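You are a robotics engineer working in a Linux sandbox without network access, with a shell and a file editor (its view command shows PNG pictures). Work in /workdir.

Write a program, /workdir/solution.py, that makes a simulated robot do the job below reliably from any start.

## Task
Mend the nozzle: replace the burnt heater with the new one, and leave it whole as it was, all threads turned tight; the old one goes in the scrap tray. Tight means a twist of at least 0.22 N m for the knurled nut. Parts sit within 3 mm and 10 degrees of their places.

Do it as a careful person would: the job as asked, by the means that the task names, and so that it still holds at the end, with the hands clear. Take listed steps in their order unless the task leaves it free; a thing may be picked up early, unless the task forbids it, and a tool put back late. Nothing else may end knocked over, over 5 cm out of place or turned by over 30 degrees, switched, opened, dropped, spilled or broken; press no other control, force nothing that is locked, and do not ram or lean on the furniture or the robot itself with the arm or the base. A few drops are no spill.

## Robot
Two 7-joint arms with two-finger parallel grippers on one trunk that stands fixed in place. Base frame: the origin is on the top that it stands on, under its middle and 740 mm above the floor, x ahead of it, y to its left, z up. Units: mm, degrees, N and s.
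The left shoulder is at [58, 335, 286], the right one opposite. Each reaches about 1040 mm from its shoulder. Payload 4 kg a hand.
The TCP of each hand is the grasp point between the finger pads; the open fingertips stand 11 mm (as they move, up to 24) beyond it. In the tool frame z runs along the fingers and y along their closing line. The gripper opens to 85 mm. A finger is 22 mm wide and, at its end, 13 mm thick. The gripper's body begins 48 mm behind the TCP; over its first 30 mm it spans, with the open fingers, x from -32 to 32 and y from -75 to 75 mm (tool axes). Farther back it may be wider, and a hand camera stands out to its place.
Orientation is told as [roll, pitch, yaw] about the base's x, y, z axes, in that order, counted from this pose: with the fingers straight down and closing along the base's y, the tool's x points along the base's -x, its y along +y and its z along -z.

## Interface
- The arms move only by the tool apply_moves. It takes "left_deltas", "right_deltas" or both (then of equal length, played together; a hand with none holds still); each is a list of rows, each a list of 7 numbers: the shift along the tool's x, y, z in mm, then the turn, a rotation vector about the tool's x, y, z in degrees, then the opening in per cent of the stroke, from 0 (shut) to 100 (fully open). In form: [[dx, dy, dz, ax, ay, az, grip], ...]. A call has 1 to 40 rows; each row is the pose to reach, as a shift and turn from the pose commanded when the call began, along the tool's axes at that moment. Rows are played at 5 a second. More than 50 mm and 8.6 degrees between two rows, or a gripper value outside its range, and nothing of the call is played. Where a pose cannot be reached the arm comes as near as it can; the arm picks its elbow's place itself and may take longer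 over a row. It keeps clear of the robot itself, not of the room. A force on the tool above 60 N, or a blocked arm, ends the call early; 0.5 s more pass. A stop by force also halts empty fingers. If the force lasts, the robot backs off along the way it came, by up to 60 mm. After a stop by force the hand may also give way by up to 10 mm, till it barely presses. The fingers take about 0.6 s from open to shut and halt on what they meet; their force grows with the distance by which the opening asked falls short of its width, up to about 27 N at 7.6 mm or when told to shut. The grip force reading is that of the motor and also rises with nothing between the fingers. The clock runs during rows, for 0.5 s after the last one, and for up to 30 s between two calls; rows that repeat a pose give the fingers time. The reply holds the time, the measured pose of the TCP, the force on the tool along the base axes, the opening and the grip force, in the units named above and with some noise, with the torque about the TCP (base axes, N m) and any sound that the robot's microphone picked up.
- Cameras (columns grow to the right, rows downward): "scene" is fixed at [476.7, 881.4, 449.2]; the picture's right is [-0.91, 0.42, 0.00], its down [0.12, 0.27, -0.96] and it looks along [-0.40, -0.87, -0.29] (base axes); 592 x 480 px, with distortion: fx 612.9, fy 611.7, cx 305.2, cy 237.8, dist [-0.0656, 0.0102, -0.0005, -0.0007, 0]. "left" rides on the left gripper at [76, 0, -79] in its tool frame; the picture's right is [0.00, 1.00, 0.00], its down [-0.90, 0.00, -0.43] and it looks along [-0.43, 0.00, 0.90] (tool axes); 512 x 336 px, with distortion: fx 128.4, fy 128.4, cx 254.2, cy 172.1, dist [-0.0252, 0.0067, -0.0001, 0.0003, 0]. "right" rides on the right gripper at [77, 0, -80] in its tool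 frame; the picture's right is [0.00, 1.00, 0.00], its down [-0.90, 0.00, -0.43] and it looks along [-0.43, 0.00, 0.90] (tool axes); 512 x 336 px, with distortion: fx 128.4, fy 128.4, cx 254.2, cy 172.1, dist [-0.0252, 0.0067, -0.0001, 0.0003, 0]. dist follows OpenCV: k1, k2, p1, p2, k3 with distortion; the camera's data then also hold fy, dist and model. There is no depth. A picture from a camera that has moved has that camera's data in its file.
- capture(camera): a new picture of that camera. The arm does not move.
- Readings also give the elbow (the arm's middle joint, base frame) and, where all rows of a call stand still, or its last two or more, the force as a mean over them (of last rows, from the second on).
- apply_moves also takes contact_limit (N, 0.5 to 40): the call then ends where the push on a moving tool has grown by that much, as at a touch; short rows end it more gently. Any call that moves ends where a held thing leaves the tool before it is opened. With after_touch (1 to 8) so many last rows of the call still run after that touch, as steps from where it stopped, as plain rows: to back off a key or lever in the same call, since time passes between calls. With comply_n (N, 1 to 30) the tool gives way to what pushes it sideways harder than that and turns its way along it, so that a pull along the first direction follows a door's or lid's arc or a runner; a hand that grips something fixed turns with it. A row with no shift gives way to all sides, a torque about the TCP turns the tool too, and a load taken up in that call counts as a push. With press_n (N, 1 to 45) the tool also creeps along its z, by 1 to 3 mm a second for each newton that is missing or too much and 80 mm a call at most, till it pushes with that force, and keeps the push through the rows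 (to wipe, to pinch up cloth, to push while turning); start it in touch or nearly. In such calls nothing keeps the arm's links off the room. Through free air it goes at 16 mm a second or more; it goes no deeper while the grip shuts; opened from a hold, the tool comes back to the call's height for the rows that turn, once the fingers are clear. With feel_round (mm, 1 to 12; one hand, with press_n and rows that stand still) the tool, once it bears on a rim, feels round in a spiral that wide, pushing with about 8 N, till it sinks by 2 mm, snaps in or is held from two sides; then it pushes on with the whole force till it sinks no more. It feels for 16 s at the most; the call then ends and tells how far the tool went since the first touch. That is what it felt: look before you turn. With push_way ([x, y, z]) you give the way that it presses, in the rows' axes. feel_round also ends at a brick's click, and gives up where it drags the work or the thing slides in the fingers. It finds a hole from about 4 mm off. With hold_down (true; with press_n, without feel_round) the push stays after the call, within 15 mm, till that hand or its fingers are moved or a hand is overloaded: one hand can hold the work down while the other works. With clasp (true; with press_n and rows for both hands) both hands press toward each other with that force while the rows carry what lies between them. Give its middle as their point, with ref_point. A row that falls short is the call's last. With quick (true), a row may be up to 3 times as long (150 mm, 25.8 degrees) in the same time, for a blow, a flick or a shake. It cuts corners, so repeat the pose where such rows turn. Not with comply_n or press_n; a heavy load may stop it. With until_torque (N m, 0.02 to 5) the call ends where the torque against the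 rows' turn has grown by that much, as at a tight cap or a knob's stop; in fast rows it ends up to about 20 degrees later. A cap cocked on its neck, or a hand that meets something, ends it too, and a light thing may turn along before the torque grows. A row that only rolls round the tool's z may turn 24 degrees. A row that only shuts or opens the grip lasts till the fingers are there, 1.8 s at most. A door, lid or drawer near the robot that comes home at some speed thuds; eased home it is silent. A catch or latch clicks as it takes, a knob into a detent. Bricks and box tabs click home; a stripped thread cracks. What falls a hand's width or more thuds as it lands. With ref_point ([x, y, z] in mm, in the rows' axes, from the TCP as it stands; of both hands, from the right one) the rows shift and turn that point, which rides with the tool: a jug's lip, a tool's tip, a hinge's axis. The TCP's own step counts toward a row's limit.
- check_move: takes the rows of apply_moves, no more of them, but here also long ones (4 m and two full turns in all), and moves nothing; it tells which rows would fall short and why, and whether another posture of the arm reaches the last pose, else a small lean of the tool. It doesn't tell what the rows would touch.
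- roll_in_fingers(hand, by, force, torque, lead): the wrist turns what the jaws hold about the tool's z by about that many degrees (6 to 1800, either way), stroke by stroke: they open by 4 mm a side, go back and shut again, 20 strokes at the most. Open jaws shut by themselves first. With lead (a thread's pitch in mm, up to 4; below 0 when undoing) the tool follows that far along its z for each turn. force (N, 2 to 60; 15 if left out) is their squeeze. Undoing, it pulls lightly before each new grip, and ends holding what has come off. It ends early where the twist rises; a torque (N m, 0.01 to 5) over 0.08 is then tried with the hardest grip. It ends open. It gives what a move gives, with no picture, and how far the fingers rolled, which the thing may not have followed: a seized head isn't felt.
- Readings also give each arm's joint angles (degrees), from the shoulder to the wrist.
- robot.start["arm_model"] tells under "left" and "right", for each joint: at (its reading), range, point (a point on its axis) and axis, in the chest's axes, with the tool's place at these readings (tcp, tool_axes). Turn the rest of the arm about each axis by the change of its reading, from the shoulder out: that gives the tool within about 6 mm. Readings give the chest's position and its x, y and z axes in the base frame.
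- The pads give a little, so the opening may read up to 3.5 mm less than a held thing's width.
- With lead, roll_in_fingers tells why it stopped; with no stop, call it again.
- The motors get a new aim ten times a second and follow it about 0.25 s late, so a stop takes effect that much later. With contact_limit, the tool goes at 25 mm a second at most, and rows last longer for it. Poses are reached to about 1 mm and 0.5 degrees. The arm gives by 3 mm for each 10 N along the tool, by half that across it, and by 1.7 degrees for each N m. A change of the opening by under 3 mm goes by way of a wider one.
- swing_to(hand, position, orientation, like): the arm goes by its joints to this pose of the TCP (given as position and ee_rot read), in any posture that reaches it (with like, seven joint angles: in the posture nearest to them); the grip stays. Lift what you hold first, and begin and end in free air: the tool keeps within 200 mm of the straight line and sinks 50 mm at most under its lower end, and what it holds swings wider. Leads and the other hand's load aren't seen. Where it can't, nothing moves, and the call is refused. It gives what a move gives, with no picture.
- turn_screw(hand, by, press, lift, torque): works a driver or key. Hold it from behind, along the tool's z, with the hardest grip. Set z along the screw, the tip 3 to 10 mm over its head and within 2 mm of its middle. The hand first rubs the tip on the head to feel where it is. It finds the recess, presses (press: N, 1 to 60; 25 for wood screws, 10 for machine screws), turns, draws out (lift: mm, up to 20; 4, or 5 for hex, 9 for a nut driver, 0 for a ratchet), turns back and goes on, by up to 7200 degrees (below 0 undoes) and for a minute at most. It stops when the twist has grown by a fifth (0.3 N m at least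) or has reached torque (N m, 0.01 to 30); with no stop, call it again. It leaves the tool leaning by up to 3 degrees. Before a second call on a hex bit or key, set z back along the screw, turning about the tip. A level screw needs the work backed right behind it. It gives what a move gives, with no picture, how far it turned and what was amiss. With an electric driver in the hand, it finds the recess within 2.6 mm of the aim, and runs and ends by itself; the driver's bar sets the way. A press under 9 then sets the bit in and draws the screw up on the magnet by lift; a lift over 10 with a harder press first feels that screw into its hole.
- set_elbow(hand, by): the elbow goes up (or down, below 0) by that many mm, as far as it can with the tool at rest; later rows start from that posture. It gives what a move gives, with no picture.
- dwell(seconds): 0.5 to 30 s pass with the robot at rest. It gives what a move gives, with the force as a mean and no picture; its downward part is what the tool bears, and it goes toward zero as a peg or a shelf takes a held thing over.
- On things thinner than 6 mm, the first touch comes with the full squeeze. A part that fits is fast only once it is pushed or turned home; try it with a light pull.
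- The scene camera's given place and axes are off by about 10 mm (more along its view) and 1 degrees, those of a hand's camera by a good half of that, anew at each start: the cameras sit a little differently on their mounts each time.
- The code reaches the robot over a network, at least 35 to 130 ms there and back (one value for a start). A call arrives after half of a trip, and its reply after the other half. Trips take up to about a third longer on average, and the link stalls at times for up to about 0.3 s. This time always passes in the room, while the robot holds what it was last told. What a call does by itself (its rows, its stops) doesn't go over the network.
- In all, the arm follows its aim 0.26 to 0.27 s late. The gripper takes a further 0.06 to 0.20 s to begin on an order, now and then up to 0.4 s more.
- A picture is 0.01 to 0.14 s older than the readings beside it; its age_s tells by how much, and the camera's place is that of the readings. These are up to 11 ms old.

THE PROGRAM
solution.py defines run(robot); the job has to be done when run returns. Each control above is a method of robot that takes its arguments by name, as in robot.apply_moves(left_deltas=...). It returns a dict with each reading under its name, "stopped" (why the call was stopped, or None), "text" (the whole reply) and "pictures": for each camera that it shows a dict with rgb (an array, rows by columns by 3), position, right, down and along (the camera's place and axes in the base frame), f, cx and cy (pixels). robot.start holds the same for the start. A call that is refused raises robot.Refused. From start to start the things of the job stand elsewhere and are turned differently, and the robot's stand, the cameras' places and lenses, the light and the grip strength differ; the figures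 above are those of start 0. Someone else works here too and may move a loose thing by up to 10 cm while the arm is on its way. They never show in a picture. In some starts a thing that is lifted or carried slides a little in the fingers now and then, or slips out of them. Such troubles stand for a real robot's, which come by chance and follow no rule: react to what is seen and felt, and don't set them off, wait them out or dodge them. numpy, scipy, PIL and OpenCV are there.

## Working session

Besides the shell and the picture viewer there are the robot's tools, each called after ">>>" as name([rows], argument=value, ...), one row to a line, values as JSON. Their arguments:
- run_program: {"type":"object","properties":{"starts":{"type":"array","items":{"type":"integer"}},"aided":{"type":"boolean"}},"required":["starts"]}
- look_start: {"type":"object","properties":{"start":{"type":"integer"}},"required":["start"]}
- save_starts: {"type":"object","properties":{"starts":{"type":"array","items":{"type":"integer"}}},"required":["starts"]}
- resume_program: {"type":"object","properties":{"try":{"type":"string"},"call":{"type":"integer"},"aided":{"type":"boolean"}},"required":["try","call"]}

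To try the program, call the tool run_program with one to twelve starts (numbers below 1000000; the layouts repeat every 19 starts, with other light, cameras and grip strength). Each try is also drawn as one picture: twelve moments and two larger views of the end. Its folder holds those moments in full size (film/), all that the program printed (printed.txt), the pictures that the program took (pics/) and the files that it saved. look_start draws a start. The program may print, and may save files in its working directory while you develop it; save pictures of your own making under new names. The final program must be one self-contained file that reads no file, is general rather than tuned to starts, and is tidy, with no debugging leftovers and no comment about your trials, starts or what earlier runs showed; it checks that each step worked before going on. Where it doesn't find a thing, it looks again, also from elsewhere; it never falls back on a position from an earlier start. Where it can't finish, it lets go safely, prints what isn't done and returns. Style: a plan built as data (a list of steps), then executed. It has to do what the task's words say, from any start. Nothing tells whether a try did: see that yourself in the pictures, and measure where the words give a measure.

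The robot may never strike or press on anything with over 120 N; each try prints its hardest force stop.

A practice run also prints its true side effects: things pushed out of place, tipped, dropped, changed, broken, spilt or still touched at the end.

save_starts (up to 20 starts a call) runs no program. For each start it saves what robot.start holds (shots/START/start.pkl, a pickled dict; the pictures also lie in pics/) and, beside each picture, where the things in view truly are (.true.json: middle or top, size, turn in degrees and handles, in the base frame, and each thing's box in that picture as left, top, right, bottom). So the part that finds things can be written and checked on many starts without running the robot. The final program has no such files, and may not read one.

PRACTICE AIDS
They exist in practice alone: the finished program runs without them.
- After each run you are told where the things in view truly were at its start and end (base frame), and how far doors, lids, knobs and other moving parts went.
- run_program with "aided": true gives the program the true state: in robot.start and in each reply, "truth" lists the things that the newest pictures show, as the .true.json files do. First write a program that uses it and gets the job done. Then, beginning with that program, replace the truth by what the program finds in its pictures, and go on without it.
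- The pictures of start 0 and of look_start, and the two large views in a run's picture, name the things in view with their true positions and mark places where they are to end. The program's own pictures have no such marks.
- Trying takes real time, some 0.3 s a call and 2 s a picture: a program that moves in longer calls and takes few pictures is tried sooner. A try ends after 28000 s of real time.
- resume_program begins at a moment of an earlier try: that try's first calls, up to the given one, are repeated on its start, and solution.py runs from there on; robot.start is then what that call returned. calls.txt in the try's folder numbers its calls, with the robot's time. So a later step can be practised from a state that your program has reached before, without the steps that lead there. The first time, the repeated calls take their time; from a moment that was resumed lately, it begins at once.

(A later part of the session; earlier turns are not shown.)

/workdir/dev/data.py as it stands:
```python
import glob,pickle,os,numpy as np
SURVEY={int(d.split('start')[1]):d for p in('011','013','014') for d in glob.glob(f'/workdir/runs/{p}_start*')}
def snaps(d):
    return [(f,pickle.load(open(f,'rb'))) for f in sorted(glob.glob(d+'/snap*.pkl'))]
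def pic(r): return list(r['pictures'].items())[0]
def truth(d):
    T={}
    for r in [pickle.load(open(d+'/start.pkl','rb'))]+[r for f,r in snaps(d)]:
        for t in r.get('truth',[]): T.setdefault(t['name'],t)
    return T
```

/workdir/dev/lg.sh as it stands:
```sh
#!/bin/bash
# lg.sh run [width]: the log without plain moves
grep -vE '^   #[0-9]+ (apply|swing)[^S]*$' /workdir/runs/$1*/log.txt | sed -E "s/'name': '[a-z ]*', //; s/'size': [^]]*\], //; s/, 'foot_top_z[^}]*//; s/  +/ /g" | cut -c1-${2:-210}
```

View /workdir/runs/024_start27/film.png

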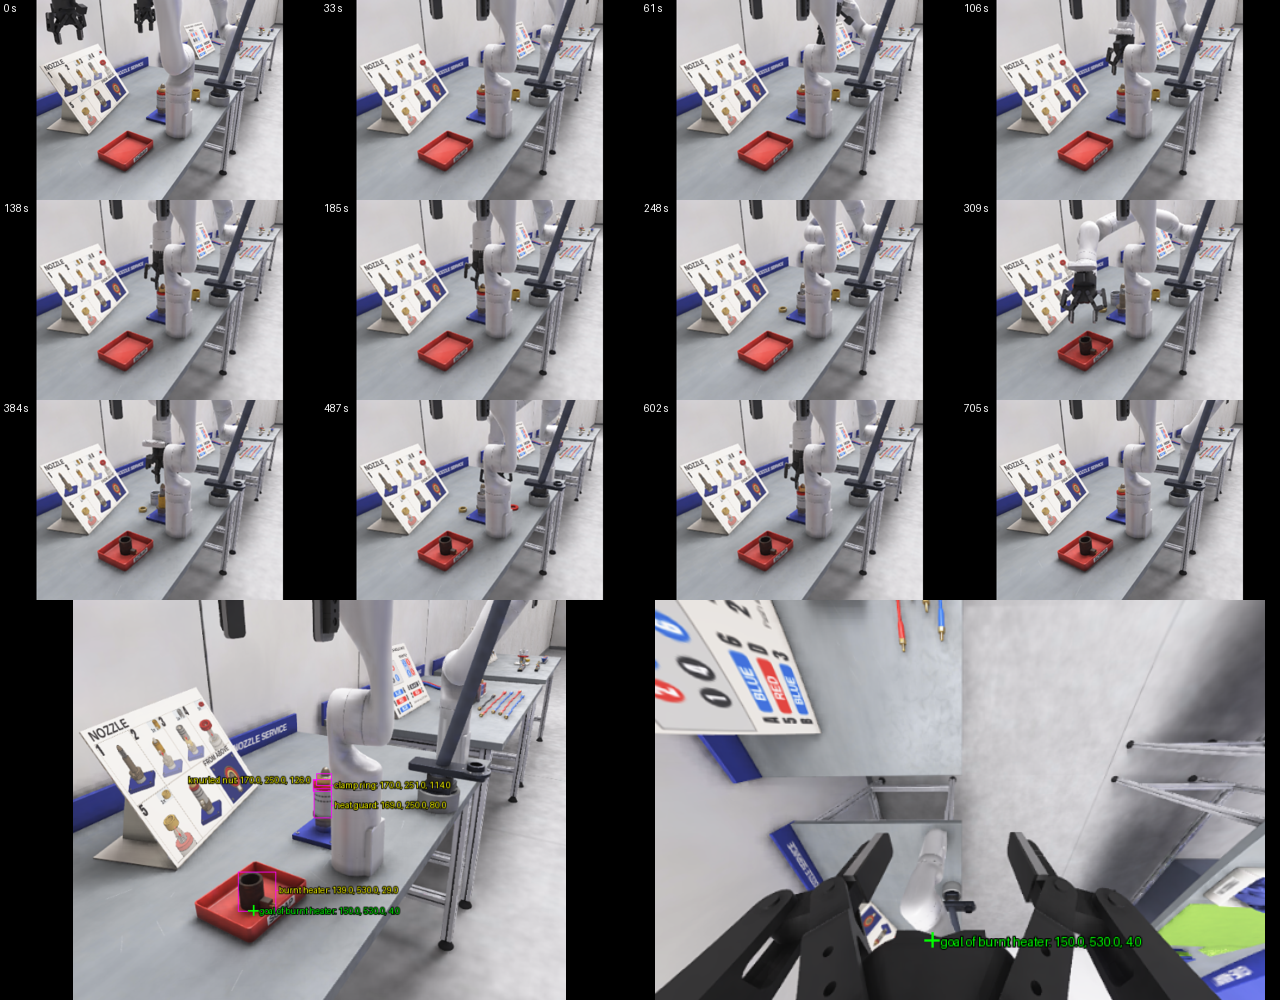

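```bash
cd /workdir && grep -n "" runs/024_start27/log.txt | sed -n '/Step 12/,/Step 13/p' | grep -E "#1[2-9][0-9] " | cut -c1-200 | head -80
```

```text
167:   #124 apply r t316/427 p[114.4 19.0 128.6] r[-0.2 0.1 -139.9] F[0.8 0.2 0.6] T-0.01 w63.3 q[110 24 38 120 -22 43 -18]  
168:   #125 snap020_right
171:   #126 apply r t317/430 p[115.4 18.2 129.5] r[-0.1 0.1 -137.2] F[-0.6 0.2 0.1] T-0.03 w63.3 q[109 23 38 120 -21 43 -16]  
172:   #127 apply r t321/433 p[114.2 17.7 59.4] r[0.0 0.1 -137.2] F[-0.3 -0.4 -0.3] T-0.03 w63.3 q[102 32 29 124 -30 30 -8]  
173:   #128 apply r t322/434 p[114.5 17.7 59.2] r[0.0 0.1 -137.2] F[0.01 -0.07 -0.12] T0.00 w40.7 q[102 32 29 124 -30 30 -8]  
174:   #129 apply r t324/437 p[115.3 17.5 130.1] r[0.0 0.1 -137.2] F[-0.2 0.0 -1.4] T0.03 w40.7 q[109 23 38 120 -21 43 -16]  
175:   #131 apply r t328/442 p[169.1 249.0 223.6] r[0.0 0.2 -93.0] F[-0.6 0.1 -1.5] T0.00 w40.7 q[92 43 28 61 -19 80 20]  
176:   #132 snap021_right
179:   #133 apply r t329/445 p[169.1 248.9 223.4] r[0.0 0.2 -93.1] F[-0.08 -0.44 -1.33] T-0.02 w40.7 q[92 43 28 61 -19 80 20]  
180:   #134 apply r t332/449 p[170.1 249.5 160.3] r[0.0 0.2 -93.1] F[0.3 -0.4 -1.1] T0.01 w40.7 q[92 46 27 67 -20 71 21]  
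182:   #135 apply r t333/450 p[170.0 249.4 160.7] r[0.0 0.2 -93.1] F[-0.3 1.0 -0.9] T0.01 w40.7 q[92 46 27 67 -20 71 21]  
183:   #136 snap022_right
186:   #137 apply r t334/453 p[170.0 249.4 160.8] r[0.0 0.2 -93.1] F[-0.1 0.3 -1.4] T-0.02 w40.7 q[92 46 27 67 -20 71 21]  
187:   #138 apply r t336/455 p[170.2 249.4 158.3] r[0.0 0.2 -93.1] F[0.4 0.7 -2.0] T0.00 w40.7 q[92 46 27 68 -20 70 21]  
189:   #139 apply r t336/455 p[170.0 249.4 160.5] r[0.0 0.2 -93.1] F[0.7 -0.2 -1.5] T0.02 w40.7 q[92 46 27 67 -20 71 21]  
190:   #140 apply r t337/456 p[170.0 249.4 160.2] r[0.0 0.2 -92.6] F[-0.5 -1.0 -0.9] T0.03 w40.7 q[92 46 26 68 -20 71 21]  
191:   #141 apply r t338/457 p[170.0 249.1 156.8] r[-0.1 0.3 -92.5] F[-1.3 -0.2 -1.4] T0.00 w40.7 q[92 46 26 68 -20 70 22]  
193:   #142 apply r t339/458 p[170.3 249.4 159.8] r[-0.1 0.3 -92.5] F[-2.0 1.7 -0.8] T-0.02 w40.7 q[92 46 26 68 -20 70 22]  
194:   #143 snap023_right
197:   #144 apply r t340/461 p[170.5 249.0 159.6] r[-0.1 0.1 -92.0] F[-1.1 1.9 -1.8] T0.01 w40.7 q[92 46 26 67 -20 71 22]  
198:   #145 apply r t341/462 p[170.4 248.7 158.0] r[0.0 -0.1 -92.0] F[-1.9 0.3 -1.0] T0.01 w40.7 q[92 46 26 67 -20 71 22]  
200:   #146 apply r t342/463 p[170.7 249.2 161.3] r[-0.1 -0.2 -92.0] F[-1.6 -0.1 -0.5] T0.01 w40.7 q[92 46 26 67 -20 71 22]  
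201:   #147 apply r t342/464 p[170.8 249.2 160.8] r[-0.2 -0.2 -91.5] F[-0.4 -0.7 -0.8] T-0.03 w40.7 q[91 46 26 67 -20 71 22]  
202:   #148 apply r t344/465 p[170.8 249.4 160.7] r[-0.1 -0.2 -91.5] F[-1.3 0.9 -1.1] T0.01 w40.7 q[92 46 26 67 -20 71 22]  
204:   #149 apply r t344/466 p[170.7 248.9 163.9] r[-0.2 0.0 -91.5] F[-1.4 1.7 -1.1] T-0.02 w40.7 q[91 46 26 67 -20 71 22]  
205:   #150 snap024_right
208:   #151 apply r t346/469 p[170.6 248.9 162.9] r[-0.2 -0.1 -91.0] F[-0.1 0.6 -1.8] T-0.01 w40.7 q[91 46 26 67 -20 71 23]  
209:   #152 apply r t347/472 p[170.9 249.1 159.5] r[-0.2 -0.1 -91.0] F[-0.6 1.0 -1.4] T-0.03 w40.7 q[92 46 27 67 -21 71 24]  
211:   #153 apply r t348/473 p[170.9 249.1 162.4] r[-0.4 0.0 -90.9] F[-3.0 -0.1 -3.1] T0.00 w40.7 q[92 46 27 67 -21 72 24]  
212:   #154 apply r t349/475 p[170.8 249.1 162.8] r[-0.3 -0.1 -90.1] F[-2.4 0.3 -1.4] T0.00 w40.7 q[92 46 27 67 -20 72 24]  
213:   #155 apply r t350/477 p[171.0 248.8 160.6] r[-0.2 0.1 -90.1] F[-2.4 1.3 -0.9] T-0.02 w40.7 q[92 46 27 67 -20 71 24]  
215:   #156 apply r t350/477 p[170.9 249.1 161.6] r[-0.3 -0.1 -90.1] F[-3.0 1.3 -2.4] T0.00 w40.7 q[92 46 27 67 -20 71 24]  
216:   #157 apply r t351/479 p[170.6 248.5 162.4] r[-0.1 0.2 -89.6] F[-3.5 0.6 0.2] T0.01 w40.7 q[92 46 27 67 -20 71 25]  
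217:   #158 apply r t352/481 p[170.9 248.9 157.6] r[-0.3 0.1 -89.6] F[-3.6 1.2 -0.2] T-0.04 w40.7 q[92 46 27 68 -20 70 25]  
219:   #159 apply r t353/482 p[170.9 248.9 157.5] r[-0.3 0.1 -89.6] F[-3.9 1.5 -0.5] T-0.01 w40.7 q[92 46 27 68 -20 70 25]  
220:   #160 snap025_right
223:   #161 apply r t354/485 p[170.9 248.9 157.4] r[-0.3 0.1 -89.6] F[-2.7 1.5 -0.4] T0.00 w40.7 q[92 46 27 68 -20 70 25]  
224:   #162 apply r t356/487 p[170.7 249.1 148.5] r[-0.2 0.1 -89.6] F[-3.6 0.2 0.2] T0.03 w40.7 q[92 47 26 68 -20 69 25]  
226:   #163 apply r t356/487 p[170.7 249.1 148.4] r[-0.2 0.1 -89.6] F[-2.4 0.3 -0.2] T0.02 w40.7 q[92 47 26 68 -20 69 25]  
227:   #164 snap026_right
230:   #165 apply r t358/490 p[170.7 249.1 148.4] r[-0.2 0.1 -89.6] F[-3.0 1.4 0.2] T0.00 w40.7 q[92 47 26 68 -20 69 25]  
231:   #166 apply r t360/493 p[170.7 249.9 118.8] r[-0.4 0.1 -89.5] F[-2.8 0.0 -1.0] T0.02 w40.7 q[91 49 25 70 -21 66 25] STOP 9: touch 
233:   #167 apply r t361/495 p[170.6 249.7 121.4] r[-0.4 0.1 -89.6] F[-0.9 1.2 -2.1] T-0.01 w40.7 q[91 49 25 70 -21 66 25]  
234:   #168 snap027_right
237:   #169 apply r t362/497 p[170.6 249.7 121.4] r[-0.4 0.0 -89.6] F[-0.52 0.02 -1.55] T0.01 w40.7 q[91 49 25 70 -21 66 25]  
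238:   #170 apply r t363/498 p[170.6 249.8 118.4] r[-0.5 0.1 -89.7] F[-1.1 0.3 0.2] T-0.10 w40.7 q[91 49 25 70 -21 66 25] STOP 4: touch 
240:   #171 apply r t364/499 p[170.6 249.9 121.3] r[-0.4 0.0 -89.5] F[-0.8 0.2 -1.5] T0.00 w40.7 q[91 49 25 70 -21 66 25]  
241:   #172 apply r t365/501 p[169.9 249.7 120.8] r[-0.4 0.0 -88.5] F[-0.5 -0.2 -0.9] T0.02 w40.7 q[91 48 25 70 -20 66 26]  
242:   #173 apply r t366/502 p[170.4 249.7 118.7] r[-0.6 0.0 -88.5] F[-0.5 0.8 -0.6] T-0.02 w40.7 q[91 49 24 70 -20 66 26] STOP 4: touch 
244:   #174 apply r t367/503 p[170.3 249.5 121.4] r[-0.2 0.2 -88.5] F[-0.3 -1.0 -1.1] T0.00 w40.7 q[91 48 25 70 -20 65 26]  
245:   #175 apply r t368/504 p[169.8 249.5 121.2] r[-0.2 0.2 -95.4] F[-0.1 0.1 -1.3] T-0.01 w40.7 q[92 48 26 70 -21 66 20]  
246:   #176 apply r t370/507 p[169.7 249.6 109.5] r[-0.2 0.2 -95.4] F[-0.4 0.4 -0.6] T0.03 w40.7 q[92 49 25 71 -22 64 20] STOP 9: touch 
248:   #177 apply r t374/509 p[171.0 248.3 222.9] r[-0.2 0.3 -95.4] F[-0.8 0.2 -1.2] T-0.03 w63.2 q[91 43 26 61 -18 79 17]  
249:   #178 check (row 11: the arm would meet the other arm; short by 10.0 mm and 0.0 de
250:   #179 check (row 14: the arm would meet the other arm; short by 28.0 mm and 0.0 de
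251:   #180 check (row 17: the arm would meet the other arm; short by 5.0 mm and 0.0 deg
252:   #181 check (row 17: the arm would meet the other arm; short by 5.0 mm and 7.0 deg
253:   #182 check (row 13: the arm would meet the other arm; short by 12.0 mm and 7.0 de
254:   #183 check (row 3: the arm would meet the other arm; short by 4.0 mm and 2.0 degr
255:   #184 check (row 8: the arm would meet the other arm; short by 20.0 mm and 5.0 deg
256:   #185 check (row 12: the arm would meet the other arm; short by 24.0 mm and 3.0 de
258:   #187 apply r t378/516 p[171.4 250.3 188.5] r[-0.3 -0.2 -152.3] F[0.3 0.2 0.1] T-0.02 w37.2 q[97 47 39 65 -28 77 -34]  
259:   #188 REFUSED apply_moves row 1 steps farther than a row can; nothing moved
288:   #190 apply r t383/521 p[169.2 250.1 193.6] r[0.3 -0.1 -90.0] F[1.2 1.1 -0.2] T0.02 w37.2 q[91 44 24 64 -17 75 21]  
289:   #191 apply r t384/522 p[169.8 249.0 171.8] r[-0.4 0.0 -90.0] F[-0.3 -0.2 -0.2] T0.01 w37.2 q[90 45 23 66 -17 72 22]  
290:   #192 apply r t386/525 p[168.9 251.3 191.6] r[0.3 0.0 -90.0] F[-0.3 0.3 -1.1] T-0.02 w62.8 q[91 45 25 64 -18 75 22]  
291:   #193 snap028_right
295:   #195 apply r t391/530 p[168.9 250.9 222.3] r[-0.1 0.3 149.6] F[0.1 0.6 -0.2] T0.03 w62.8 q[101 48 50 61 -35 85 -89]  
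296:   #196 apply r t392/531 p[169.1 251.0 222.2] r[0.0 0.3 149.7] F[0.12 0.06 -0.02] T0.03 w62.8 q[101 48 50 61 -35 85 -89]  
297:   #197 apply r t396/534 p[169.2 249.7 157.5] r[0.0 0.2 149.7] F[-0.3 -0.1 -0.2] T0.01 w62.8 q[102 51 49 68 -37 76 -86]  
298:   #198 apply r t397/535 p[169.6 250.3 159.5] r[-0.1 0.2 149.6] F[0.02 0.21 1.52] T0.02 w20.0 q[102 51 49 68 -37 76 -86]  
299:   #199 apply r t400/538 p[168.6 250.1 223.0] r[-0.1 0.2 149.6] F[-0.4 -0.3 -0.1] T-0.01 w62.8 q[101 48 51 61 -36 85 -88]  
```

```bash
cd /workdir && cat dev/vlib.py dev/mont.py | head -120
```

```text
import sys,time; sys.path.insert(0,'/workdir/dev')
from data import *
from mont import mont
from PIL import Image,ImageDraw
import os
for n in('a_geom','b_vision','c_things','d_arm','e_plan','f_eyes','g_job'):
    if os.path.exists(f'/workdir/src/{n}.py'): exec(compile(open(f'/workdir/src/{n}.py').read(),n,'exec'))
np.set_printoptions(suppress=True,precision=2,linewidth=200)
def tool_of(rd,n):
    P=at(*rd[n+'_position']); P[:3,:3]=Rotation.from_euler('xyz',rd[n+'_ee_rot'],degrees=True).as_matrix(); return P@FINGERS_DOWN
def fingers(tool,w):
    tip=fingertip(w); out=[block(tool,(-32,-70,-80),(32,70,-48))]
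    for s in(0,180): out+=[block(tool@spin('z',s),(-13,w/2-1,tip-45),(13,w/2+15,tip+2)),block(tool@spin('z',s),(-21,w/2+3,-60),(21,w/2+35,tip-36))]
    return out
def mkview(r,mount=np.eye(4)):
    n,p=pic(r); rd=r['readings']; bl=[]
    if n!='scene': bl=fingers(tool_of(rd,n),rd[n+'_grip_width'])
    v=View(n,p,mount,bl); v.r=r; return v
def draw(M,pose,view,solids=[],half=45,sc=4,text=''):
    model=M.prisms; frame=view.frame; solids=solids+placed(M.hiding,pose)+MAST
    T=np.linalg.inv(frame)@pose; u,v,_=view.pixels(carry(T@model[-1].pose,[(0,0,model[-1].height/2)])); 
    u2,v2,_=view.pixels(carry(T@model[0].pose,[(0,0,model[0].height/2)])); x0,y0=int((u[0]+u2[0])/2-half),int((v[0]+v2[0])/2-half)
    im=Image.fromarray(view.picture['rgb']).crop((x0,y0,x0+2*half,y0+2*half)).resize((2*half*sc,)*2,Image.BICUBIC); d=ImageDraw.Draw(im)
    for pr in model:
        Tc=T@pr.pose; e=place_of(np.linalg.inv(Tc))[None]; P,o,k=edges(pr,e); ok=k[0]>0
        if solids: ok&=in_sight(place_of(frame),carry(pose@pr.pose,P[0]),solids+view.blockers)
        u,v,_=view.pixels(carry(Tc,P[0]))
        for a,b,kk in zip(u[ok],v[ok],k[0][ok]):
            a,b=(a+.5-x0)*sc,(b+.5-y0)*sc; d.ellipse([a-1.2,b-1.2,a+1.2,b+1.2],fill=(0,255,0) if kk==1 else (0,255,255))
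    d.text((2,2),text,fill=(255,0,255)); return im
def true_post(T):
    n=T['knurled nut']; return at(*n['centre'][:2],0,n['yaw']-90)
def tagview(r):
    n,p=pic(r); rd=r['readings']; t=r['tag']; bl=[]
    for a,y in(('left',335),('right',-335)):
        T=tool_of(rd,a); bl+=arm_solids(np.array([58,y,286.]),np.array(rd[a+'_elbow']),T)+(finger_solids if a==n else hand_solids)(T,rd[a+'_grip_width'])
    v=View(n,p,t['mounts'].get(n,np.eye(4)),bl); v.r=r; return v
TN={'nut':'knurled nut','ring':'clamp ring','guard':'heat guard','burnt heater':'burnt heater','new heater':'heater','scrap tray':'scrap tray','leaflet':'leaflet','nozzle':'knurled nut'}
def tpose(t,th): return at(*t['centre'],t['yaw']-90)@at(-11.5*(th.key=='plug'),0,-th.height/2)
def crop_at(v,p,half=40,size=300,text=''):
    u,w,_=v.pixels(carry(np.linalg.inv(v.frame),[p])); x0,y0=int(u[0]-half),int(w[0]-half)
    im=Image.fromarray(v.picture['rgb']).crop((x0,y0,x0+2*half,y0+2*half)).resize((size,size),Image.BICUBIC); ImageDraw.Draw(im).text((2,2),text,fill=(255,0,255)); return im
def job_at(d,r):
    class R: start=pickle.load(open(d+'/start.pkl','rb'))
    if 'arm_model' not in R.start: R.start=dict(pickle.load(open('/workdir/runs/019_start1/start.pkl','rb')),**R.start)
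    J=Job(R)
    for n,v in r['tag']['things'].items(): p=J.bench.things[n]; p.place,p.pose=v[:2]; p.lost=p.pose is None or v[2] is True; p.tumbled=len(v)>3 and v[3]
    return J
import sys,glob,pickle,numpy as np
from PIL import Image,ImageDraw
def load(f):
    r=pickle.load(open(f,'rb')); return list(r['pictures'].values())[0]
def mont(ims,cols,out='/tmp/m.png'):
    w=max(i.size[0] for i in ims);h=max(i.size[1] for i in ims)
    W=Image.new('RGB',(w*cols,h*((len(ims)+cols-1)//cols)))
    for j,im in enumerate(ims): W.paste(im,((j%cols)*w,(j//cols)*h))
    W.save(out)
if __name__=='__main__':
    # mont.py out cols scale x0,y0,x1,y1 files...
    out,cols,sc,box=sys.argv[1],int(sys.argv[2]),float(sys.argv[3]),sys.argv[4]
    ims=[]
    for f in sys.argv[5:]:
        im=Image.fromarray(load(f)['rgb']) if f.endswith('pkl') else Image.open(f).convert('RGB')
        if box!='-': im=im.crop(tuple(map(int,box.split(','))))
        im=im.resize((int(im.size[0]*sc),int(im.size[1]*sc)),Image.BICUBIC)
        ImageDraw.Draw(im).text((3,3),'/'.join(f.split('/')[-2:]),fill=(255,0,255)); ims.append(im)
    mont(ims,cols,out)
```

```bash
cd /workdir && bash dev/lg.sh 024_start33 220 | grep -v "^stroke" | sed -n '/Step 11/,$p' | head -120
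```

```text
== Step 11: put the burnt heater in the scrap tray.
next_move left tray score 25 put [ 151.4 31.6 63. -180. -0. ] 0.4s
 #120 snap019_left
check_hold burnt heater at [149.3 31.5 75.4] err [ 0.8 -0.5 -0.6] yaw 0.1 tilt 0.4/0 change [-0. 0. -0. 0. -0. 0.] [0.48, 0.49] 1.2s
confirm True scrap tray at [150.7 31.3 0. ] err [0.7 1.3 0. ] yaw 179.6 tilt 0.0/0 moved [-0.7 -0.4 0. ] [0.48] 0.1s
 #122 apply l t319/442 p[152.3 30.4 66.1] r[0.1 -0.3 -179.6] F[0.1 0.9 0.3] T0.03 w40.9 q[94 28 29 131 -30 28 -41] STOP 21: touch 
lower burnt heater above 0.0 5.9s
 #124 snap020_left
confirm True burnt heater at [151.5 30.2 4. ] err [1. 0.2 0. ] yaw -0.3 tilt 0.0/0 moved [ 0.1 -1.4 0. ] [0.52] 0.1s
confirm True scrap tray at [150.8 30.8 0. ] err [0.8 0.8 0. ] yaw -179.8 tilt 0.0/0 moved [ 0.1 -0.4 0. ] [0.57] 0.1s
== Step 12: fit the new heater.
next_move left bench score -7 put [ -5.2 -193.7 54.6 60. 45. ] 1.2s
 #127 snap021_left
with_plug new heater at [ 139.4 -537.8 0. ] err [ 0.1 -0.4 0. ] yaw 0.5 tilt 0.0/0 0.3s
confirm True new heater at [ 139.4 -537.8 0. ] err [ 0.1 -0.4 0. ] yaw 0.5 tilt 0.0/0 moved [-0. -0.5 0. ] [0.49] 0.5s
 #132 snap022_left
== Trouble: the fingers missed the new heater.
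locate new heater lost bench glimpse=None [0.09, 0.02, 0.05] 2.7s
 #135 snap023_left
with_plug new heater at [ 77.1 -495.5 0. ] err [0. 0.1 0. ] yaw 0.8 tilt 0.0/0 0.3s
locate new heater lost bench glimpse=[ 77.1 -495.5 24.4] [0.57, 0.57, 0.57] 5.1s
 #141 snap024_right
with_plug new heater at [ 77.1 -494.5 0. ] err [0. 1.2 0. ] yaw -0.5 tilt 0.0/0 0.6s
locate new heater at [ 77.1 -494.5 0. ] err [0. 1.2 0. ] yaw -0.5 tilt 0.0/0 bench glimpse=[ 77.1 -494.5 24.4] [0.53, 0.53, 0.53] 8.5s
next_move right bench score -12 put [ 249.9 -101.6 57.5 -40. -30. ] 1.5s
 #144 snap025_right
calibrate right mount [-1.1 -2.8 -0.2 -0.1 -0. 0. ] [0.56] 0.3s
confirm True new heater at [ 77.1 -494.5 0. ] err [0. 1.2 0. ] yaw -0.5 tilt 0.0/0 moved [0. 0. 0.] [] 0.3s
 #152 set_e r t411/558 p[255.5 -102.3 125.4] r[0.1 -30.3 -40.1] F[0.3 0.4 -1.2] T-0.01 w40.5 q[61 27 -21 124 44 57 26] 
 #153 snap026_right
with_plug new heater at [ 260.3 -106.2 67.7] err [ 0.4 -0.8 -0.3] yaw -0.2 tilt 0.3/1 0.2s
check_hold new heater at [ 260.3 -106.2 67.7] err [ 0.4 -0.8 -0.3] yaw -0.2 tilt 0.3/1 change [ 0. 0. -0. 0. -0. -0.6] [0.63, 0.57] 1.4s
 #155 apply r t417/565 p[248.6 -103.8 58.1] r[0.1 -29.9 -39.6] F[-0.7 0.1 0.6] T-0.01 w40.5 q[65 37 -17 128 53 47 13] STOP 21: touch 
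lower new heater above 0.4 4.2s
 #157 snap027_right
with_plug new heater at [ 253.7 -107. 0. ] err [ 0.9 -0.5 0. ] yaw 0.1 tilt 0.0/0 0.2s
confirm True new heater at [ 253.7 -107. 0. ] err [ 0.9 -0.5 0. ] yaw 0.1 tilt 0.0/0 moved [-1.6 -0.7 0. ] [0.66] 0.4s
next_move left post score 12 put [ 170.5 -249.7 109. -123.5 0. ] 0.1s
 #163 snap028_left
with_plug new heater at [ 253.7 -106.8 0. ] err [ 0.8 -0.4 0. ] yaw -1.2 tilt 0.0/0 0.2s
confirm True new heater at [ 253.7 -106.8 0. ] err [ 0.8 -0.4 0. ] yaw -1.2 tilt 0.0/0 moved [-0. 0.1 0. ] [0.6] 0.3s
 #170 snap029_left
with_plug new heater at [ 169.6 -250.1 164.3] err [0.1 0.9 0.3] yaw -171.3 tilt 0.1/0 0.4s
check_hold new heater at [ 169.6 -250.1 164.3] err [0.1 0.9 0.3] yaw -171.3 tilt 0.1/0 change [ 0. 0. -0. 0. 0. -170.9] [0.63, 0.62] 1.7s
 #172 apply l t464/613 p[169.8 -250.4 109.8] r[0.1 0.2 -57.2] F[1.1 1.0 1.2] T0.02 w40.9 q[103 56 53 71 -44 73 -174] STOP 29: touch 
lower new heater above 0.3 8.7s
 #174 check (row 1: the arm would meet the robot's body; short by 4.0 mm and 7.0 d
 #175 check (row 2: the arm would meet the robot's body; short by 2.0 mm and 7.0 d
 #176 check (row 1: the arm would meet the robot's body; short by 4.0 mm and 7.0 d
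 #177 check (row 1: the arm would meet the robot's body; short by 4.0 mm and 7.0 d
 #178 check (row 1: the arm would meet the robot's body; short by 4.0 mm and 7.0 d
 #179 check (row 1: the arm would meet the robot's body; short by 4.0 mm and 7.0 d
 #180 check (row 1: the arm would meet the robot's body; short by 4.0 mm and 7.0 d
 #181 check (row 1: the arm would meet the robot's body; short by 4.0 mm and 7.0 d
== Trouble: the left arm did not get there: there is no clear way.
 #184 check (row 1: the arm would meet the robot's body; short by 22.0 mm and 14.0
 #185 check (row 1: the arm would meet the robot's body; short by 20.0 mm and 5.0 
 #186 check (row 1: the arm would meet the robot's body; short by 24.0 mm and 14.0
 #187 check (row 1: the arm would meet the robot's body; short by 10.0 mm and 14.0
 #188 check (row 1: the arm would meet the robot's body; short by 5.0 mm and 14.0 
 #189 check (row 1: the arm would meet the robot's body; short by 4.0 mm and 7.0 d
 #190 check (row 1: the arm would meet the robot's body; short by 4.0 mm and 14.0 
 #191 check (row 1: the arm would meet the robot's body; short by 2.0 mm and 7.0 d
== Trouble: the left arm did not get there: there is no clear way.
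 #193 check (row 1: the arm would meet the robot's body; short by 2.0 mm and 7.0 d
 #194 check (row 1: the arm would meet the robot's body; short by 18.0 mm and 6.0 
 #195 check (row 1: the arm would meet the robot's body; short by 5.0 mm and 8.0 d
 #196 check (row 1: the arm would meet the robot's body; short by 23.0 mm and 7.0 
 #197 check (row 1: the arm would meet the robot's body; short by 7.0 mm and 7.0 d
 #198 check (row 1: the arm would meet the robot's body; short by 9.0 mm and 5.0 d
 #199 check (row 1: the arm would meet the robot's body; short by 11.0 mm and 7.0 
 #200 check (row 1: the arm would meet the robot's body; short by 8.0 mm and 7.0 d
== Trouble: the left arm did not get there: there is no clear way.
 #204 apply l t480/643 p[171.0 -251.4 122.5] r[-0.4 0.3 -59.8] F[0.8 0.2 1.1] T-0.01 w37.1 q[103 55 53 70 -44 75 -172] STOP 18: touch 
 #206 snap030_left
with_plug none 0.1s
sits_home True new heater at [ 170.5 -249.7 50. ] err [1. 0.7 0. ] yaw -67.3 tilt 0.0/0 9.8s
== Step 13: refit the heat guard.
next_move left post score 21 put [ 170.5 -249.7 109. 170. 0. ] 0.0s
 #207 check (row 1: the arm would meet the robot's body; short by 4.0 mm and 4.0 d
 #208 check (row 1: the arm would meet the robot's body; short by 4.0 mm and 4.0 d
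 #209 check (row 1: the arm would meet the robot's body; short by 4.0 mm and 4.0 d
 #210 check (row 2: the arm would meet the robot's body; short by 4.0 mm and 4.0 d
 #211 check (row 1: the arm would meet the robot's body; short by 4.0 mm and 4.0 d
 #212 check (row 1: the arm would meet the robot's body; short by 4.0 mm and 4.0 d
 #213 check (row 1: the arm would meet the robot's body; short by 4.0 mm and 4.0 d
 #214 check (row 1: the arm would meet the robot's body; short by 4.0 mm and 4.0 d
== Trouble: the left arm did not get there: there is no clear way.
next_move left post score 16 put [ 170.5 -249.7 109. -160. 0. ] 0.1s
 #215 check (row 1: the arm would meet the robot's body; short by 4.0 mm and 4.0 d
 #216 check (row 1: the arm would meet the robot's body; short by 4.0 mm and 4.0 d
 #217 check (row 1: the arm would meet the robot's body; short by 4.0 mm and 4.0 d
 #218 check (row 2: the arm would meet the robot's body; short by 3.0 mm and 4.0 d
 #219 check (row 1: the arm would meet the robot's body; short by 4.0 mm and 4.0 d
 #220 check (row 1: the arm would meet the robot's body; short by 4.0 mm and 4.0 d
 #221 check (row 1: the arm would meet the robot's body; short by 4.0 mm and 4.0 d
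 #222 check (row 1: the arm would meet the robot's body; short by 4.0 mm and 4.0 d
== Trouble: the left arm did not get there: there is no clear way.
next_move left bench score 10 put [243.4 -94.2 59. 120. -0. ] 2.0s
 #223 check (row 1: the arm would meet the robot's body; short by 5.0 mm and 4.0 d
 #224 check (row 1: the arm would meet the robot's body; short by 5.0 mm and 4.0 d
 #225 check (row 1: the arm would meet the robot's body; short by 5.0 mm and 4.0 d
 #226 check (row 2: the arm would meet the robot's body; short by 5.0 mm and 4.0 d
 #227 check (row 1: the arm would meet the robot's body; short by 5.0 mm and 4.0 d
 #228 check (row 1: the arm would meet the robot's body; short by 5.0 mm and 4.0 d
 #229 check (row 1: the arm would meet the robot's body; short by 5.0 mm and 4.0 d
 #230 check (row 1: the arm would meet the robot's body; short by 5.0 mm and 4.0 d
== Trouble: the left arm did not get there: there is no clear way.
next_move left bench score 5 put [242. -98.2 59.1 70. -15. ] 1.8s
 #231 check (row 1: the arm would meet the robot's body; short by 6.0 mm and 4.0 d
 #232 check (row 1: the arm would meet the robot's body; short by 5.0 mm and 4.0 d
 #233 check (row 1: the arm would meet the robot's body; short by 5.0 mm and 4.0 d
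 #234 check (row 2: the arm would meet the robot's body; short by 5.0 mm and 4.0 d
 #235 check (row 1: the arm would meet the robot's body; short by 6.0 mm and 4.0 d
 #236 check (row 1: the arm would meet the robot's body; short by 6.0 mm and 4.0 d
 #237 check (row 1: the arm would meet the robot's body; short by 6.0 mm and 4.0 d
 #238 check (row 1: the arm would meet the robot's body; short by 6.0 mm and 4.0 d
== Trouble: the left arm did not get there: there is no clear way.
next_move left bench score 0 put [ 243.2 -130.2 59. -30. -0. ] 1.6s
 #239 check (row 1: the arm would meet the robot's body; short by 15.0 mm and 3.0 
```

```bash
cd /workdir && for s in 31 35; do bash dev/lg.sh 024_start$s 200 | grep -v "^stroke" | sed -n '1,/Step 8/p' | grep -v snap | head -60; done
```

```text
== Step 1: look round the bench.
== Step 2: find the nozzle.
locate nozzle at [ 85.3 151.2 0. ] err [5.3 1.2 0. ] yaw -0.8 tilt 0.0/0 post glimpse=None [0.39, 0.15, 0.14] 4.5s
== Step 3: look at it from above.
== Step 4: find the leaflet.
locate leaflet lost bench glimpse=None [0.22, 0.14, 0.11] 4.1s
locate leaflet lost bench glimpse=None [0.23, 0.14, 0.15] 3.5s
locate leaflet lost bench glimpse=None [0.23, 0.15, 0.13] 4.2s
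locate leaflet lost bench glimpse=None [0.23, 0.16, 0.11] 4.6s
locate leaflet lost bench glimpse=None [0.23, 0.16, 0.12] 9.3s
locate leaflet lost bench glimpse=None [0.23, 0.16, 0.12] 5.5s
locate leaflet lost bench glimpse=None [0.23, 0.16, 0.12] 6.3s
locate leaflet lost bench glimpse=None [0.23, 0.16, 0.11] 6.7s
locate leaflet lost bench glimpse=None [0.23, 0.13, 0.16] 7.1s
locate leaflet lost bench glimpse=None [0.23, 0.16, 0.11] 7.9s
== Trouble: the right arm did not get there: there is no clear way.
locate leaflet lost bench glimpse=None [0.23, 0.16, 0.11] 7.1s
locate leaflet lost bench glimpse=None [0.24, 0.16, 0.1] 8.0s
locate leaflet lost bench glimpse=None [0.25, 0.16, 0.11] 8.4s
locate leaflet lost bench glimpse=None [0.25, 0.16, 0.1] 8.6s
locate leaflet lost bench glimpse=None [0.26, 0.16, 0.11] 7.8s
locate leaflet lost bench glimpse=None [0.27, 0.16, 0.11] 9.8s
locate leaflet lost bench glimpse=None [0.27, 0.17, 0.11] 9.3s
locate leaflet lost bench glimpse=None [0.27, 0.16, 0.11] 9.1s
locate leaflet lost bench glimpse=None [0.27, 0.17, 0.12] 10.0s
locate leaflet lost bench glimpse=None [0.27, 0.17, 0.12] 13.1s
== Trouble: the leaflet is nowhere to be seen.
locate leaflet lost bench glimpse=None [0.27, 0.17, 0.12] 12.8s
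locate leaflet lost bench glimpse=None [0.27, 0.17, 0.11] 12.2s
locate leaflet lost bench glimpse=None [0.27, 0.17, 0.11] 11.5s
locate leaflet lost bench glimpse=None [0.28, 0.17, 0.11] 11.2s
locate leaflet lost bench glimpse=None [0.28, 0.17, 0.11] 13.1s
locate leaflet lost bench glimpse=None [0.29, 0.17, 0.12] 12.7s
locate leaflet lost bench glimpse=None [0.29, 0.17, 0.12] 14.3s
locate leaflet lost bench glimpse=None [0.28, 0.17, 0.11] 14.6s
locate leaflet lost bench glimpse=None [0.28, 0.13, 0.17] 15.7s
locate leaflet lost bench glimpse=None [0.28, 0.17, 0.11] 14.1s
== Trouble: the leaflet is nowhere to be seen.
locate leaflet lost bench glimpse=None [0.28, 0.17, 0.11] 15.5s
 #126 set_e r t546/810 p[85.9 150.4 318.0] r[-0.1 -0.2 19.9] F[-0.7 0.4 -0.1] T0.03 w65.2 q[69 27 -30 73 14 83 102] 
locate leaflet lost bench glimpse=None [0.28, 0.17, 0.11] 16.2s
locate leaflet lost bench glimpse=None [0.28, 0.17, 0.11] 15.8s
locate leaflet lost bench glimpse=None [0.29, 0.17, 0.11] 16.2s
locate leaflet lost bench glimpse=None [0.29, 0.17, 0.11] 17.8s
locate leaflet lost bench glimpse=None [0.29, 0.17, 0.1] 18.7s
locate leaflet lost bench glimpse=None [0.29, 0.17, 0.12] 22.7s
locate leaflet lost bench glimpse=None [0.29, 0.17, 0.11] 23.2s
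locate leaflet lost bench glimpse=None [0.29, 0.17, 0.11] 21.4s
locate leaflet lost bench glimpse=None [0.29, 0.17, 0.11] 22.7s
== Trouble: the leaflet is nowhere to be seen.
locate leaflet lost bench glimpse=None [0.29, 0.17, 0.11] 21.1s
 #162 set_e r t803/1225 p[84.4 151.8 319.1] r[0.3 -0.5 9.8] F[0.4 -0.8 0.6] T0.00 w65.3 q[72 26 -25 74 11 83 94] 
locate leaflet lost bench glimpse=None [0.29, 0.17, 0.11] 20.1s
locate leaflet lost bench glimpse=None [0.29, 0.17, 0.11] 19.6s
locate leaflet lost bench glimpse=None [0.3, 0.17, 0.13] 19.8s
locate leaflet lost bench glimpse=None [0.3, 0.17, 0.12] 20.8s
locate leaflet at [-101. 303.1 0. ] err [-1.3 -1.1 0. ] yaw -0.6 tilt 0.0/0 bench glimpse=None [0.3, 0.17, 0.12] 21.8s
== Step 5: measure the nozzle.
choose_worker right [140. 400.] 0.0s
calibrate right mount [-1.6 1.3 -5.8 -0.4 0.7 0.1] [0.57] 22.4s
== Step 1: look round the bench.
== Step 2: find the nozzle.
locate nozzle at [37.8 78.1 0. ] err [ 7.8 -21.9 0. ] yaw -0.2 tilt 0.0/0 post glimpse=None [0.37, 0.18, 0.19] 3.9s
== Step 3: look at it from above.
 #20 set_e r t58/70 p[37.7 78.1 329.9] r[-0.1 0.1 -10.2] F[0.3 -0.8 0.3] T-0.01 w65.1 q[71 16 -29 86 8 80 69] 
== Step 4: find the leaflet.
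locate leaflet lost bench glimpse=None [0.25, 0.18, 0.14] 3.3s
locate leaflet lost bench glimpse=None [0.24, 0.16, 0.13] 3.9s
locate leaflet lost bench glimpse=None [0.24, 0.18, 0.13] 4.1s
locate leaflet lost bench glimpse=None [0.26, 0.17, 0.14] 4.1s
locate leaflet lost bench glimpse=None [0.26, 0.17, 0.12] 6.3s
== Trouble: the right arm did not get there: there is no clear way.
locate leaflet lost bench glimpse=None [0.26, 0.12, 0.16] 4.6s
locate leaflet lost bench glimpse=None [0.26, 0.13, 0.16] 6.3s
locate leaflet lost bench glimpse=None [0.27, 0.13, 0.12] 6.2s
locate leaflet lost bench glimpse=None [0.28, 0.13, 0.13] 7.6s
locate leaflet lost bench glimpse=None [0.28, 0.11, 0.14] 6.3s
locate leaflet lost bench glimpse=None [0.29, 0.11, 0.12] 7.1s
locate leaflet lost bench glimpse=None [0.29, 0.12, 0.12] 7.6s
locate leaflet lost bench glimpse=None [0.3, 0.11, 0.11] 8.2s
locate leaflet lost bench glimpse=None [0.29, 0.11, 0.11] 8.0s
locate leaflet lost bench glimpse=None [0.29, 0.12, 0.12] 8.4s
== Trouble: the right arm did not get there: there is no clear way.
locate leaflet lost bench glimpse=None [0.29, 0.11, 0.13] 8.2s
locate leaflet lost bench glimpse=None [0.29, 0.12, 0.12] 8.4s
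 #73 set_e r t299/450 p[37.8 78.1 319.9] r[0.1 -0.1 0.0] F[0.0 -0.6 -0.4] T0.01 w65.3 q[65 18 -38 87 11 79 76] 
locate leaflet lost bench glimpse=None [0.29, 0.12, 0.12] 10.2s
locate leaflet lost bench glimpse=None [0.29, 0.12, 0.12] 12.7s
locate leaflet lost bench glimpse=None [0.29, 0.12, 0.17] 9.9s
locate leaflet lost bench glimpse=None [0.29, 0.12, 0.12] 12.5s
locate leaflet lost bench glimpse=None [0.29, 0.12, 0.12] 12.1s
locate leaflet lost bench glimpse=None [0.29, 0.11, 0.11] 12.7s
locate leaflet lost bench glimpse=None [0.29, 0.1, 0.11] 11.5s
locate leaflet lost bench glimpse=None [0.29, 0.12, 0.11] 11.8s
 #98 set_e r t446/662 p[-202.3 -88.6 307.8] r[0.0 15.0 -120.2] F[0.0 -0.4 -0.2] T0.00 w65.3 q[0 -9 -142 100 10 71 -85] 
== Trouble: the leaflet is nowhere to be seen.
locate leaflet lost bench glimpse=None [0.29, 0.11, 0.11] 14.1s
locate leaflet lost bench glimpse=None [0.3, 0.1, 0.11] 15.1s
 #105 set_e r t484/721 p[37.9 78.1 320.1] r[0.0 0.1 -110.0] F[-0.3 0.5 0.4] T0.04 w65.3 q[69 17 -33 87 9 79 -32] 
locate leaflet at [-208.2 25.8 0. ] err [2.4 0.2 0. ] yaw -0.5 tilt 0.0/0 bench glimpse=None [0.3, 0.12, 0.12] 16.6s
== Step 5: measure the nozzle.
choose_worker right [170. 290.] 0.0s
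 #118 set_e r t518/768 p[57.5 89.3 196.8] r[0.1 15.0 29.9] F[0.7 0.1 0.2] T-0.03 w65.3 q[66 30 -23 93 -1 67 123] 
calibrate right mount [-5.2 4. 0.8 -0.2 -0.1 0.4] [0.61] 16.6s
measure_nozzle nozzle at [ 29.2 100.7 0. ] err [-0.8 0.7 0. ] yaw 0.3 tilt 0.0/0 17.6s
choose_worker right [130. 390.] 0.0s
== Step 6: find the scrap tray.
locate scrap tray at [ 49.6 -180.6 0. ] err [-0.4 -0.6 0. ] yaw 0.0 tilt 0.0/0 bench glimpse=None [0.58, 0.01, 0.0] 9.7s
== Step 7: find the new heater.
with_plug new heater at [173.2 178.7 0. ] err [-1.2 1.3 0. ] yaw -0.4 tilt 0.0/0 0.8s
locate new heater at [173.2 178.7 0. ] err [-1.2 1.3 0. ] yaw -0.4 tilt 0.0/0 bench glimpse=[173.2 178.7 24.4] [0.55, 0.21, 0.3] 20.7s
== Step 8: unscrew the nut and set it aside.
```

```bash
cd /workdir
cat dev/data.py; ls dev runs; grep -h "locate leaflet at" runs/0[12]*/log.txt | cut -c1-150; sed -n 1,60p dev/vt.py
```

```text
import glob,pickle,os,numpy as np
SURVEY={int(d.split('start')[1]):d for p in('011','013','014') for d in glob.glob(f'/workdir/runs/{p}_start*')}
def snaps(d):
    return [(f,pickle.load(open(f,'rb'))) for f in sorted(glob.glob(d+'/snap*.pkl'))]
def pic(r): return list(r['pictures'].items())[0]
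def truth(d):
    T={}
    for r in [pickle.load(open(d+'/start.pkl','rb'))]+[r for f,r in snaps(d)]:
        for t in r.get('truth',[]): T.setdefault(t['name'],t)
    return T
dev:
base.py
build.sh
cam.py
data.py
dims.py
e1.py
e10.py
e2.py
e3.py
e4.py
e5.py
e6.py
e7.py
e8.py
e9.py
ed.py
fake.py
holds.py
lg.sh
logx.py
map.py
mkresume.py
mont.py
offplan.py
ov.py
p1.py
prof.py
res.py
seat.py
shadow.py
src_old
src_v1
trutheyes.py
vlib.py
vt.py

runs:
002_start1
003_start7
004_start7
005_start7
006_start7
007_start7
008_start7
009_start7
010_start0
010_start16
010_start18
010_start2
011_start0
011_start16
011_start18
011_start2
012_start2
013_start1
013_start10
013_start2
013_start3
013_start4
013_start5
013_start6
013_start7
013_start8
013_start9
014_start11
014_start12
014_start13
014_start14
014_start15
014_start17
015_start1
016_start1
017_start16
017_start2
017_start8
018_start2
019_start1
020_start1
021_start1
022_start1
023_start0
023_start2
024_start27
024_start31
024_start33
024_start35
locate leaflet at [317.3 -60.9   0. ] err [2.8 2.5 0. ] yaw -0.8 tilt 0.0/0 bench glimpse=[ 346.8 -188.4   63.1] [0.33, 0.15] 2.8s
locate leaflet at [-88.8 148.4   0. ] err [-1.6 -1.3  0. ] yaw -0.6 tilt 0.0/0 bench glimpse=None [0.3, 0.14, 0.14] 4.5s
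locate leaflet at [ 296.8 -261.6    0. ] err [6.3 1.1 0. ] yaw 0.1 tilt 0.0/0 bench glimpse=None [0.33, 0.16, 0.15] 4.5s
locate leaflet at [402.5 307.9   0. ] err [ 1.2 -7.5  0. ] yaw -0.1 tilt 0.0/0 bench glimpse=None [0.33, 0.14, 0.13] 2.9s
locate leaflet at [-101.   303.1    0. ] err [-1.3 -1.1  0. ] yaw -0.6 tilt 0.0/0 bench glimpse=None [0.3, 0.17, 0.12] 21.8s
locate leaflet at [ 284.1 -392.1   -0. ] err [-2.5 -0.  -0. ] yaw -0.7 tilt 0.0/0 bench glimpse=None [0.33, 0.13, 0.11] 3.3s
locate leaflet at [-208.2   25.8    0. ] err [2.4 0.2 0. ] yaw -0.5 tilt 0.0/0 bench glimpse=None [0.3, 0.12, 0.12] 16.6s
exec(open('/workdir/dev/vlib.py').read())
O=at()
NOZ=Model([box_prism((-50,-60,0),(50,60,12),'blue'),round_prism(25.8,110,118.6,'red',36)],[drum(O,29,12,50),drum(O,25.5,50,118),drum(O,18.5,119,135),drum(O,11,135,152),block(O,(-44,-14,44),(44,14,70))])
TR=Model([box_prism((-75,-60,0),(75,60,30),'red')],[])
LB=spin('x',90-28)
LF=Model([box_prism((65,18,0),(188,125,0),'blue',LB),box_prism((-210,0,0),(210,297,0),'white',LB,9)],[])
HT=Model([round_prism(20.5,0,50,'yellow'),round_prism(15.5,50,50,'',16)],[])
ROB=MAST+pedestal(np.array([58,335,286.]))+pedestal(np.array([58,-335,286.]))
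def prep(s):
    S=snaps(SURVEY[s]); V=[mkview(r) for f,r in S]; k=[v.camera for v in V].index('scene'); T=truth(SURVEY[s]); P=true_post(T)
    r,F=find(NOZ,at(yaw=np.arange(0,180,15)),V[:k+1],ROB,np.zeros(3),600)
    W=V[k+1:]; F,m=fit(NOZ,F,W,ROB,(6,6,0,0,0,3),F,(3.5,3.5,3.5,.4,.4,.4))
    for v in V:
        if v.camera==W[0].camera: v.frame=v.frame@m
    return V,W,T,P,F,r,m
def load(s):
    S=snaps(SURVEY[s]); V=[mkview(r) for f,r in S]; k=[v.camera for v in V].index('scene'); T=truth(SURVEY[s]); P=true_post(T); F,m=pickle.load(open(f'/tmp/cal{s}.pkl','rb')); W=V[k+1:]
    for v in V:
        if v.camera==W[0].camera: v.frame=v.frame@m
    if abs(step_between(P,F)[5])>90: F=F@at(yaw=180)
    return V,W,T,F
FORK=Model([box_prism((26,-13,44),(42,13,66),'')],NOZ.hiding[:4])
PL=Model([box_prism((23,-8,3),(37,8,19),'white',count=4)],[drum(O,20.5,0,50)])
def scan(M,P,views,sol,th,bc=0.5,step=4):
    ys=np.arange(0,360,step); R=np.array([sum(match(M,(P@at(yaw=y))[None],v,sol,1.5,bc) for v in views)[:,0] for y in ys])
    ev=R[:,0]-th*R[:,1]; k=np.argmax(ev); far=np.abs(wrap(ys-ys[k]))>30
    return ys[k],ev[k],ev[far].max(),R[k]
```

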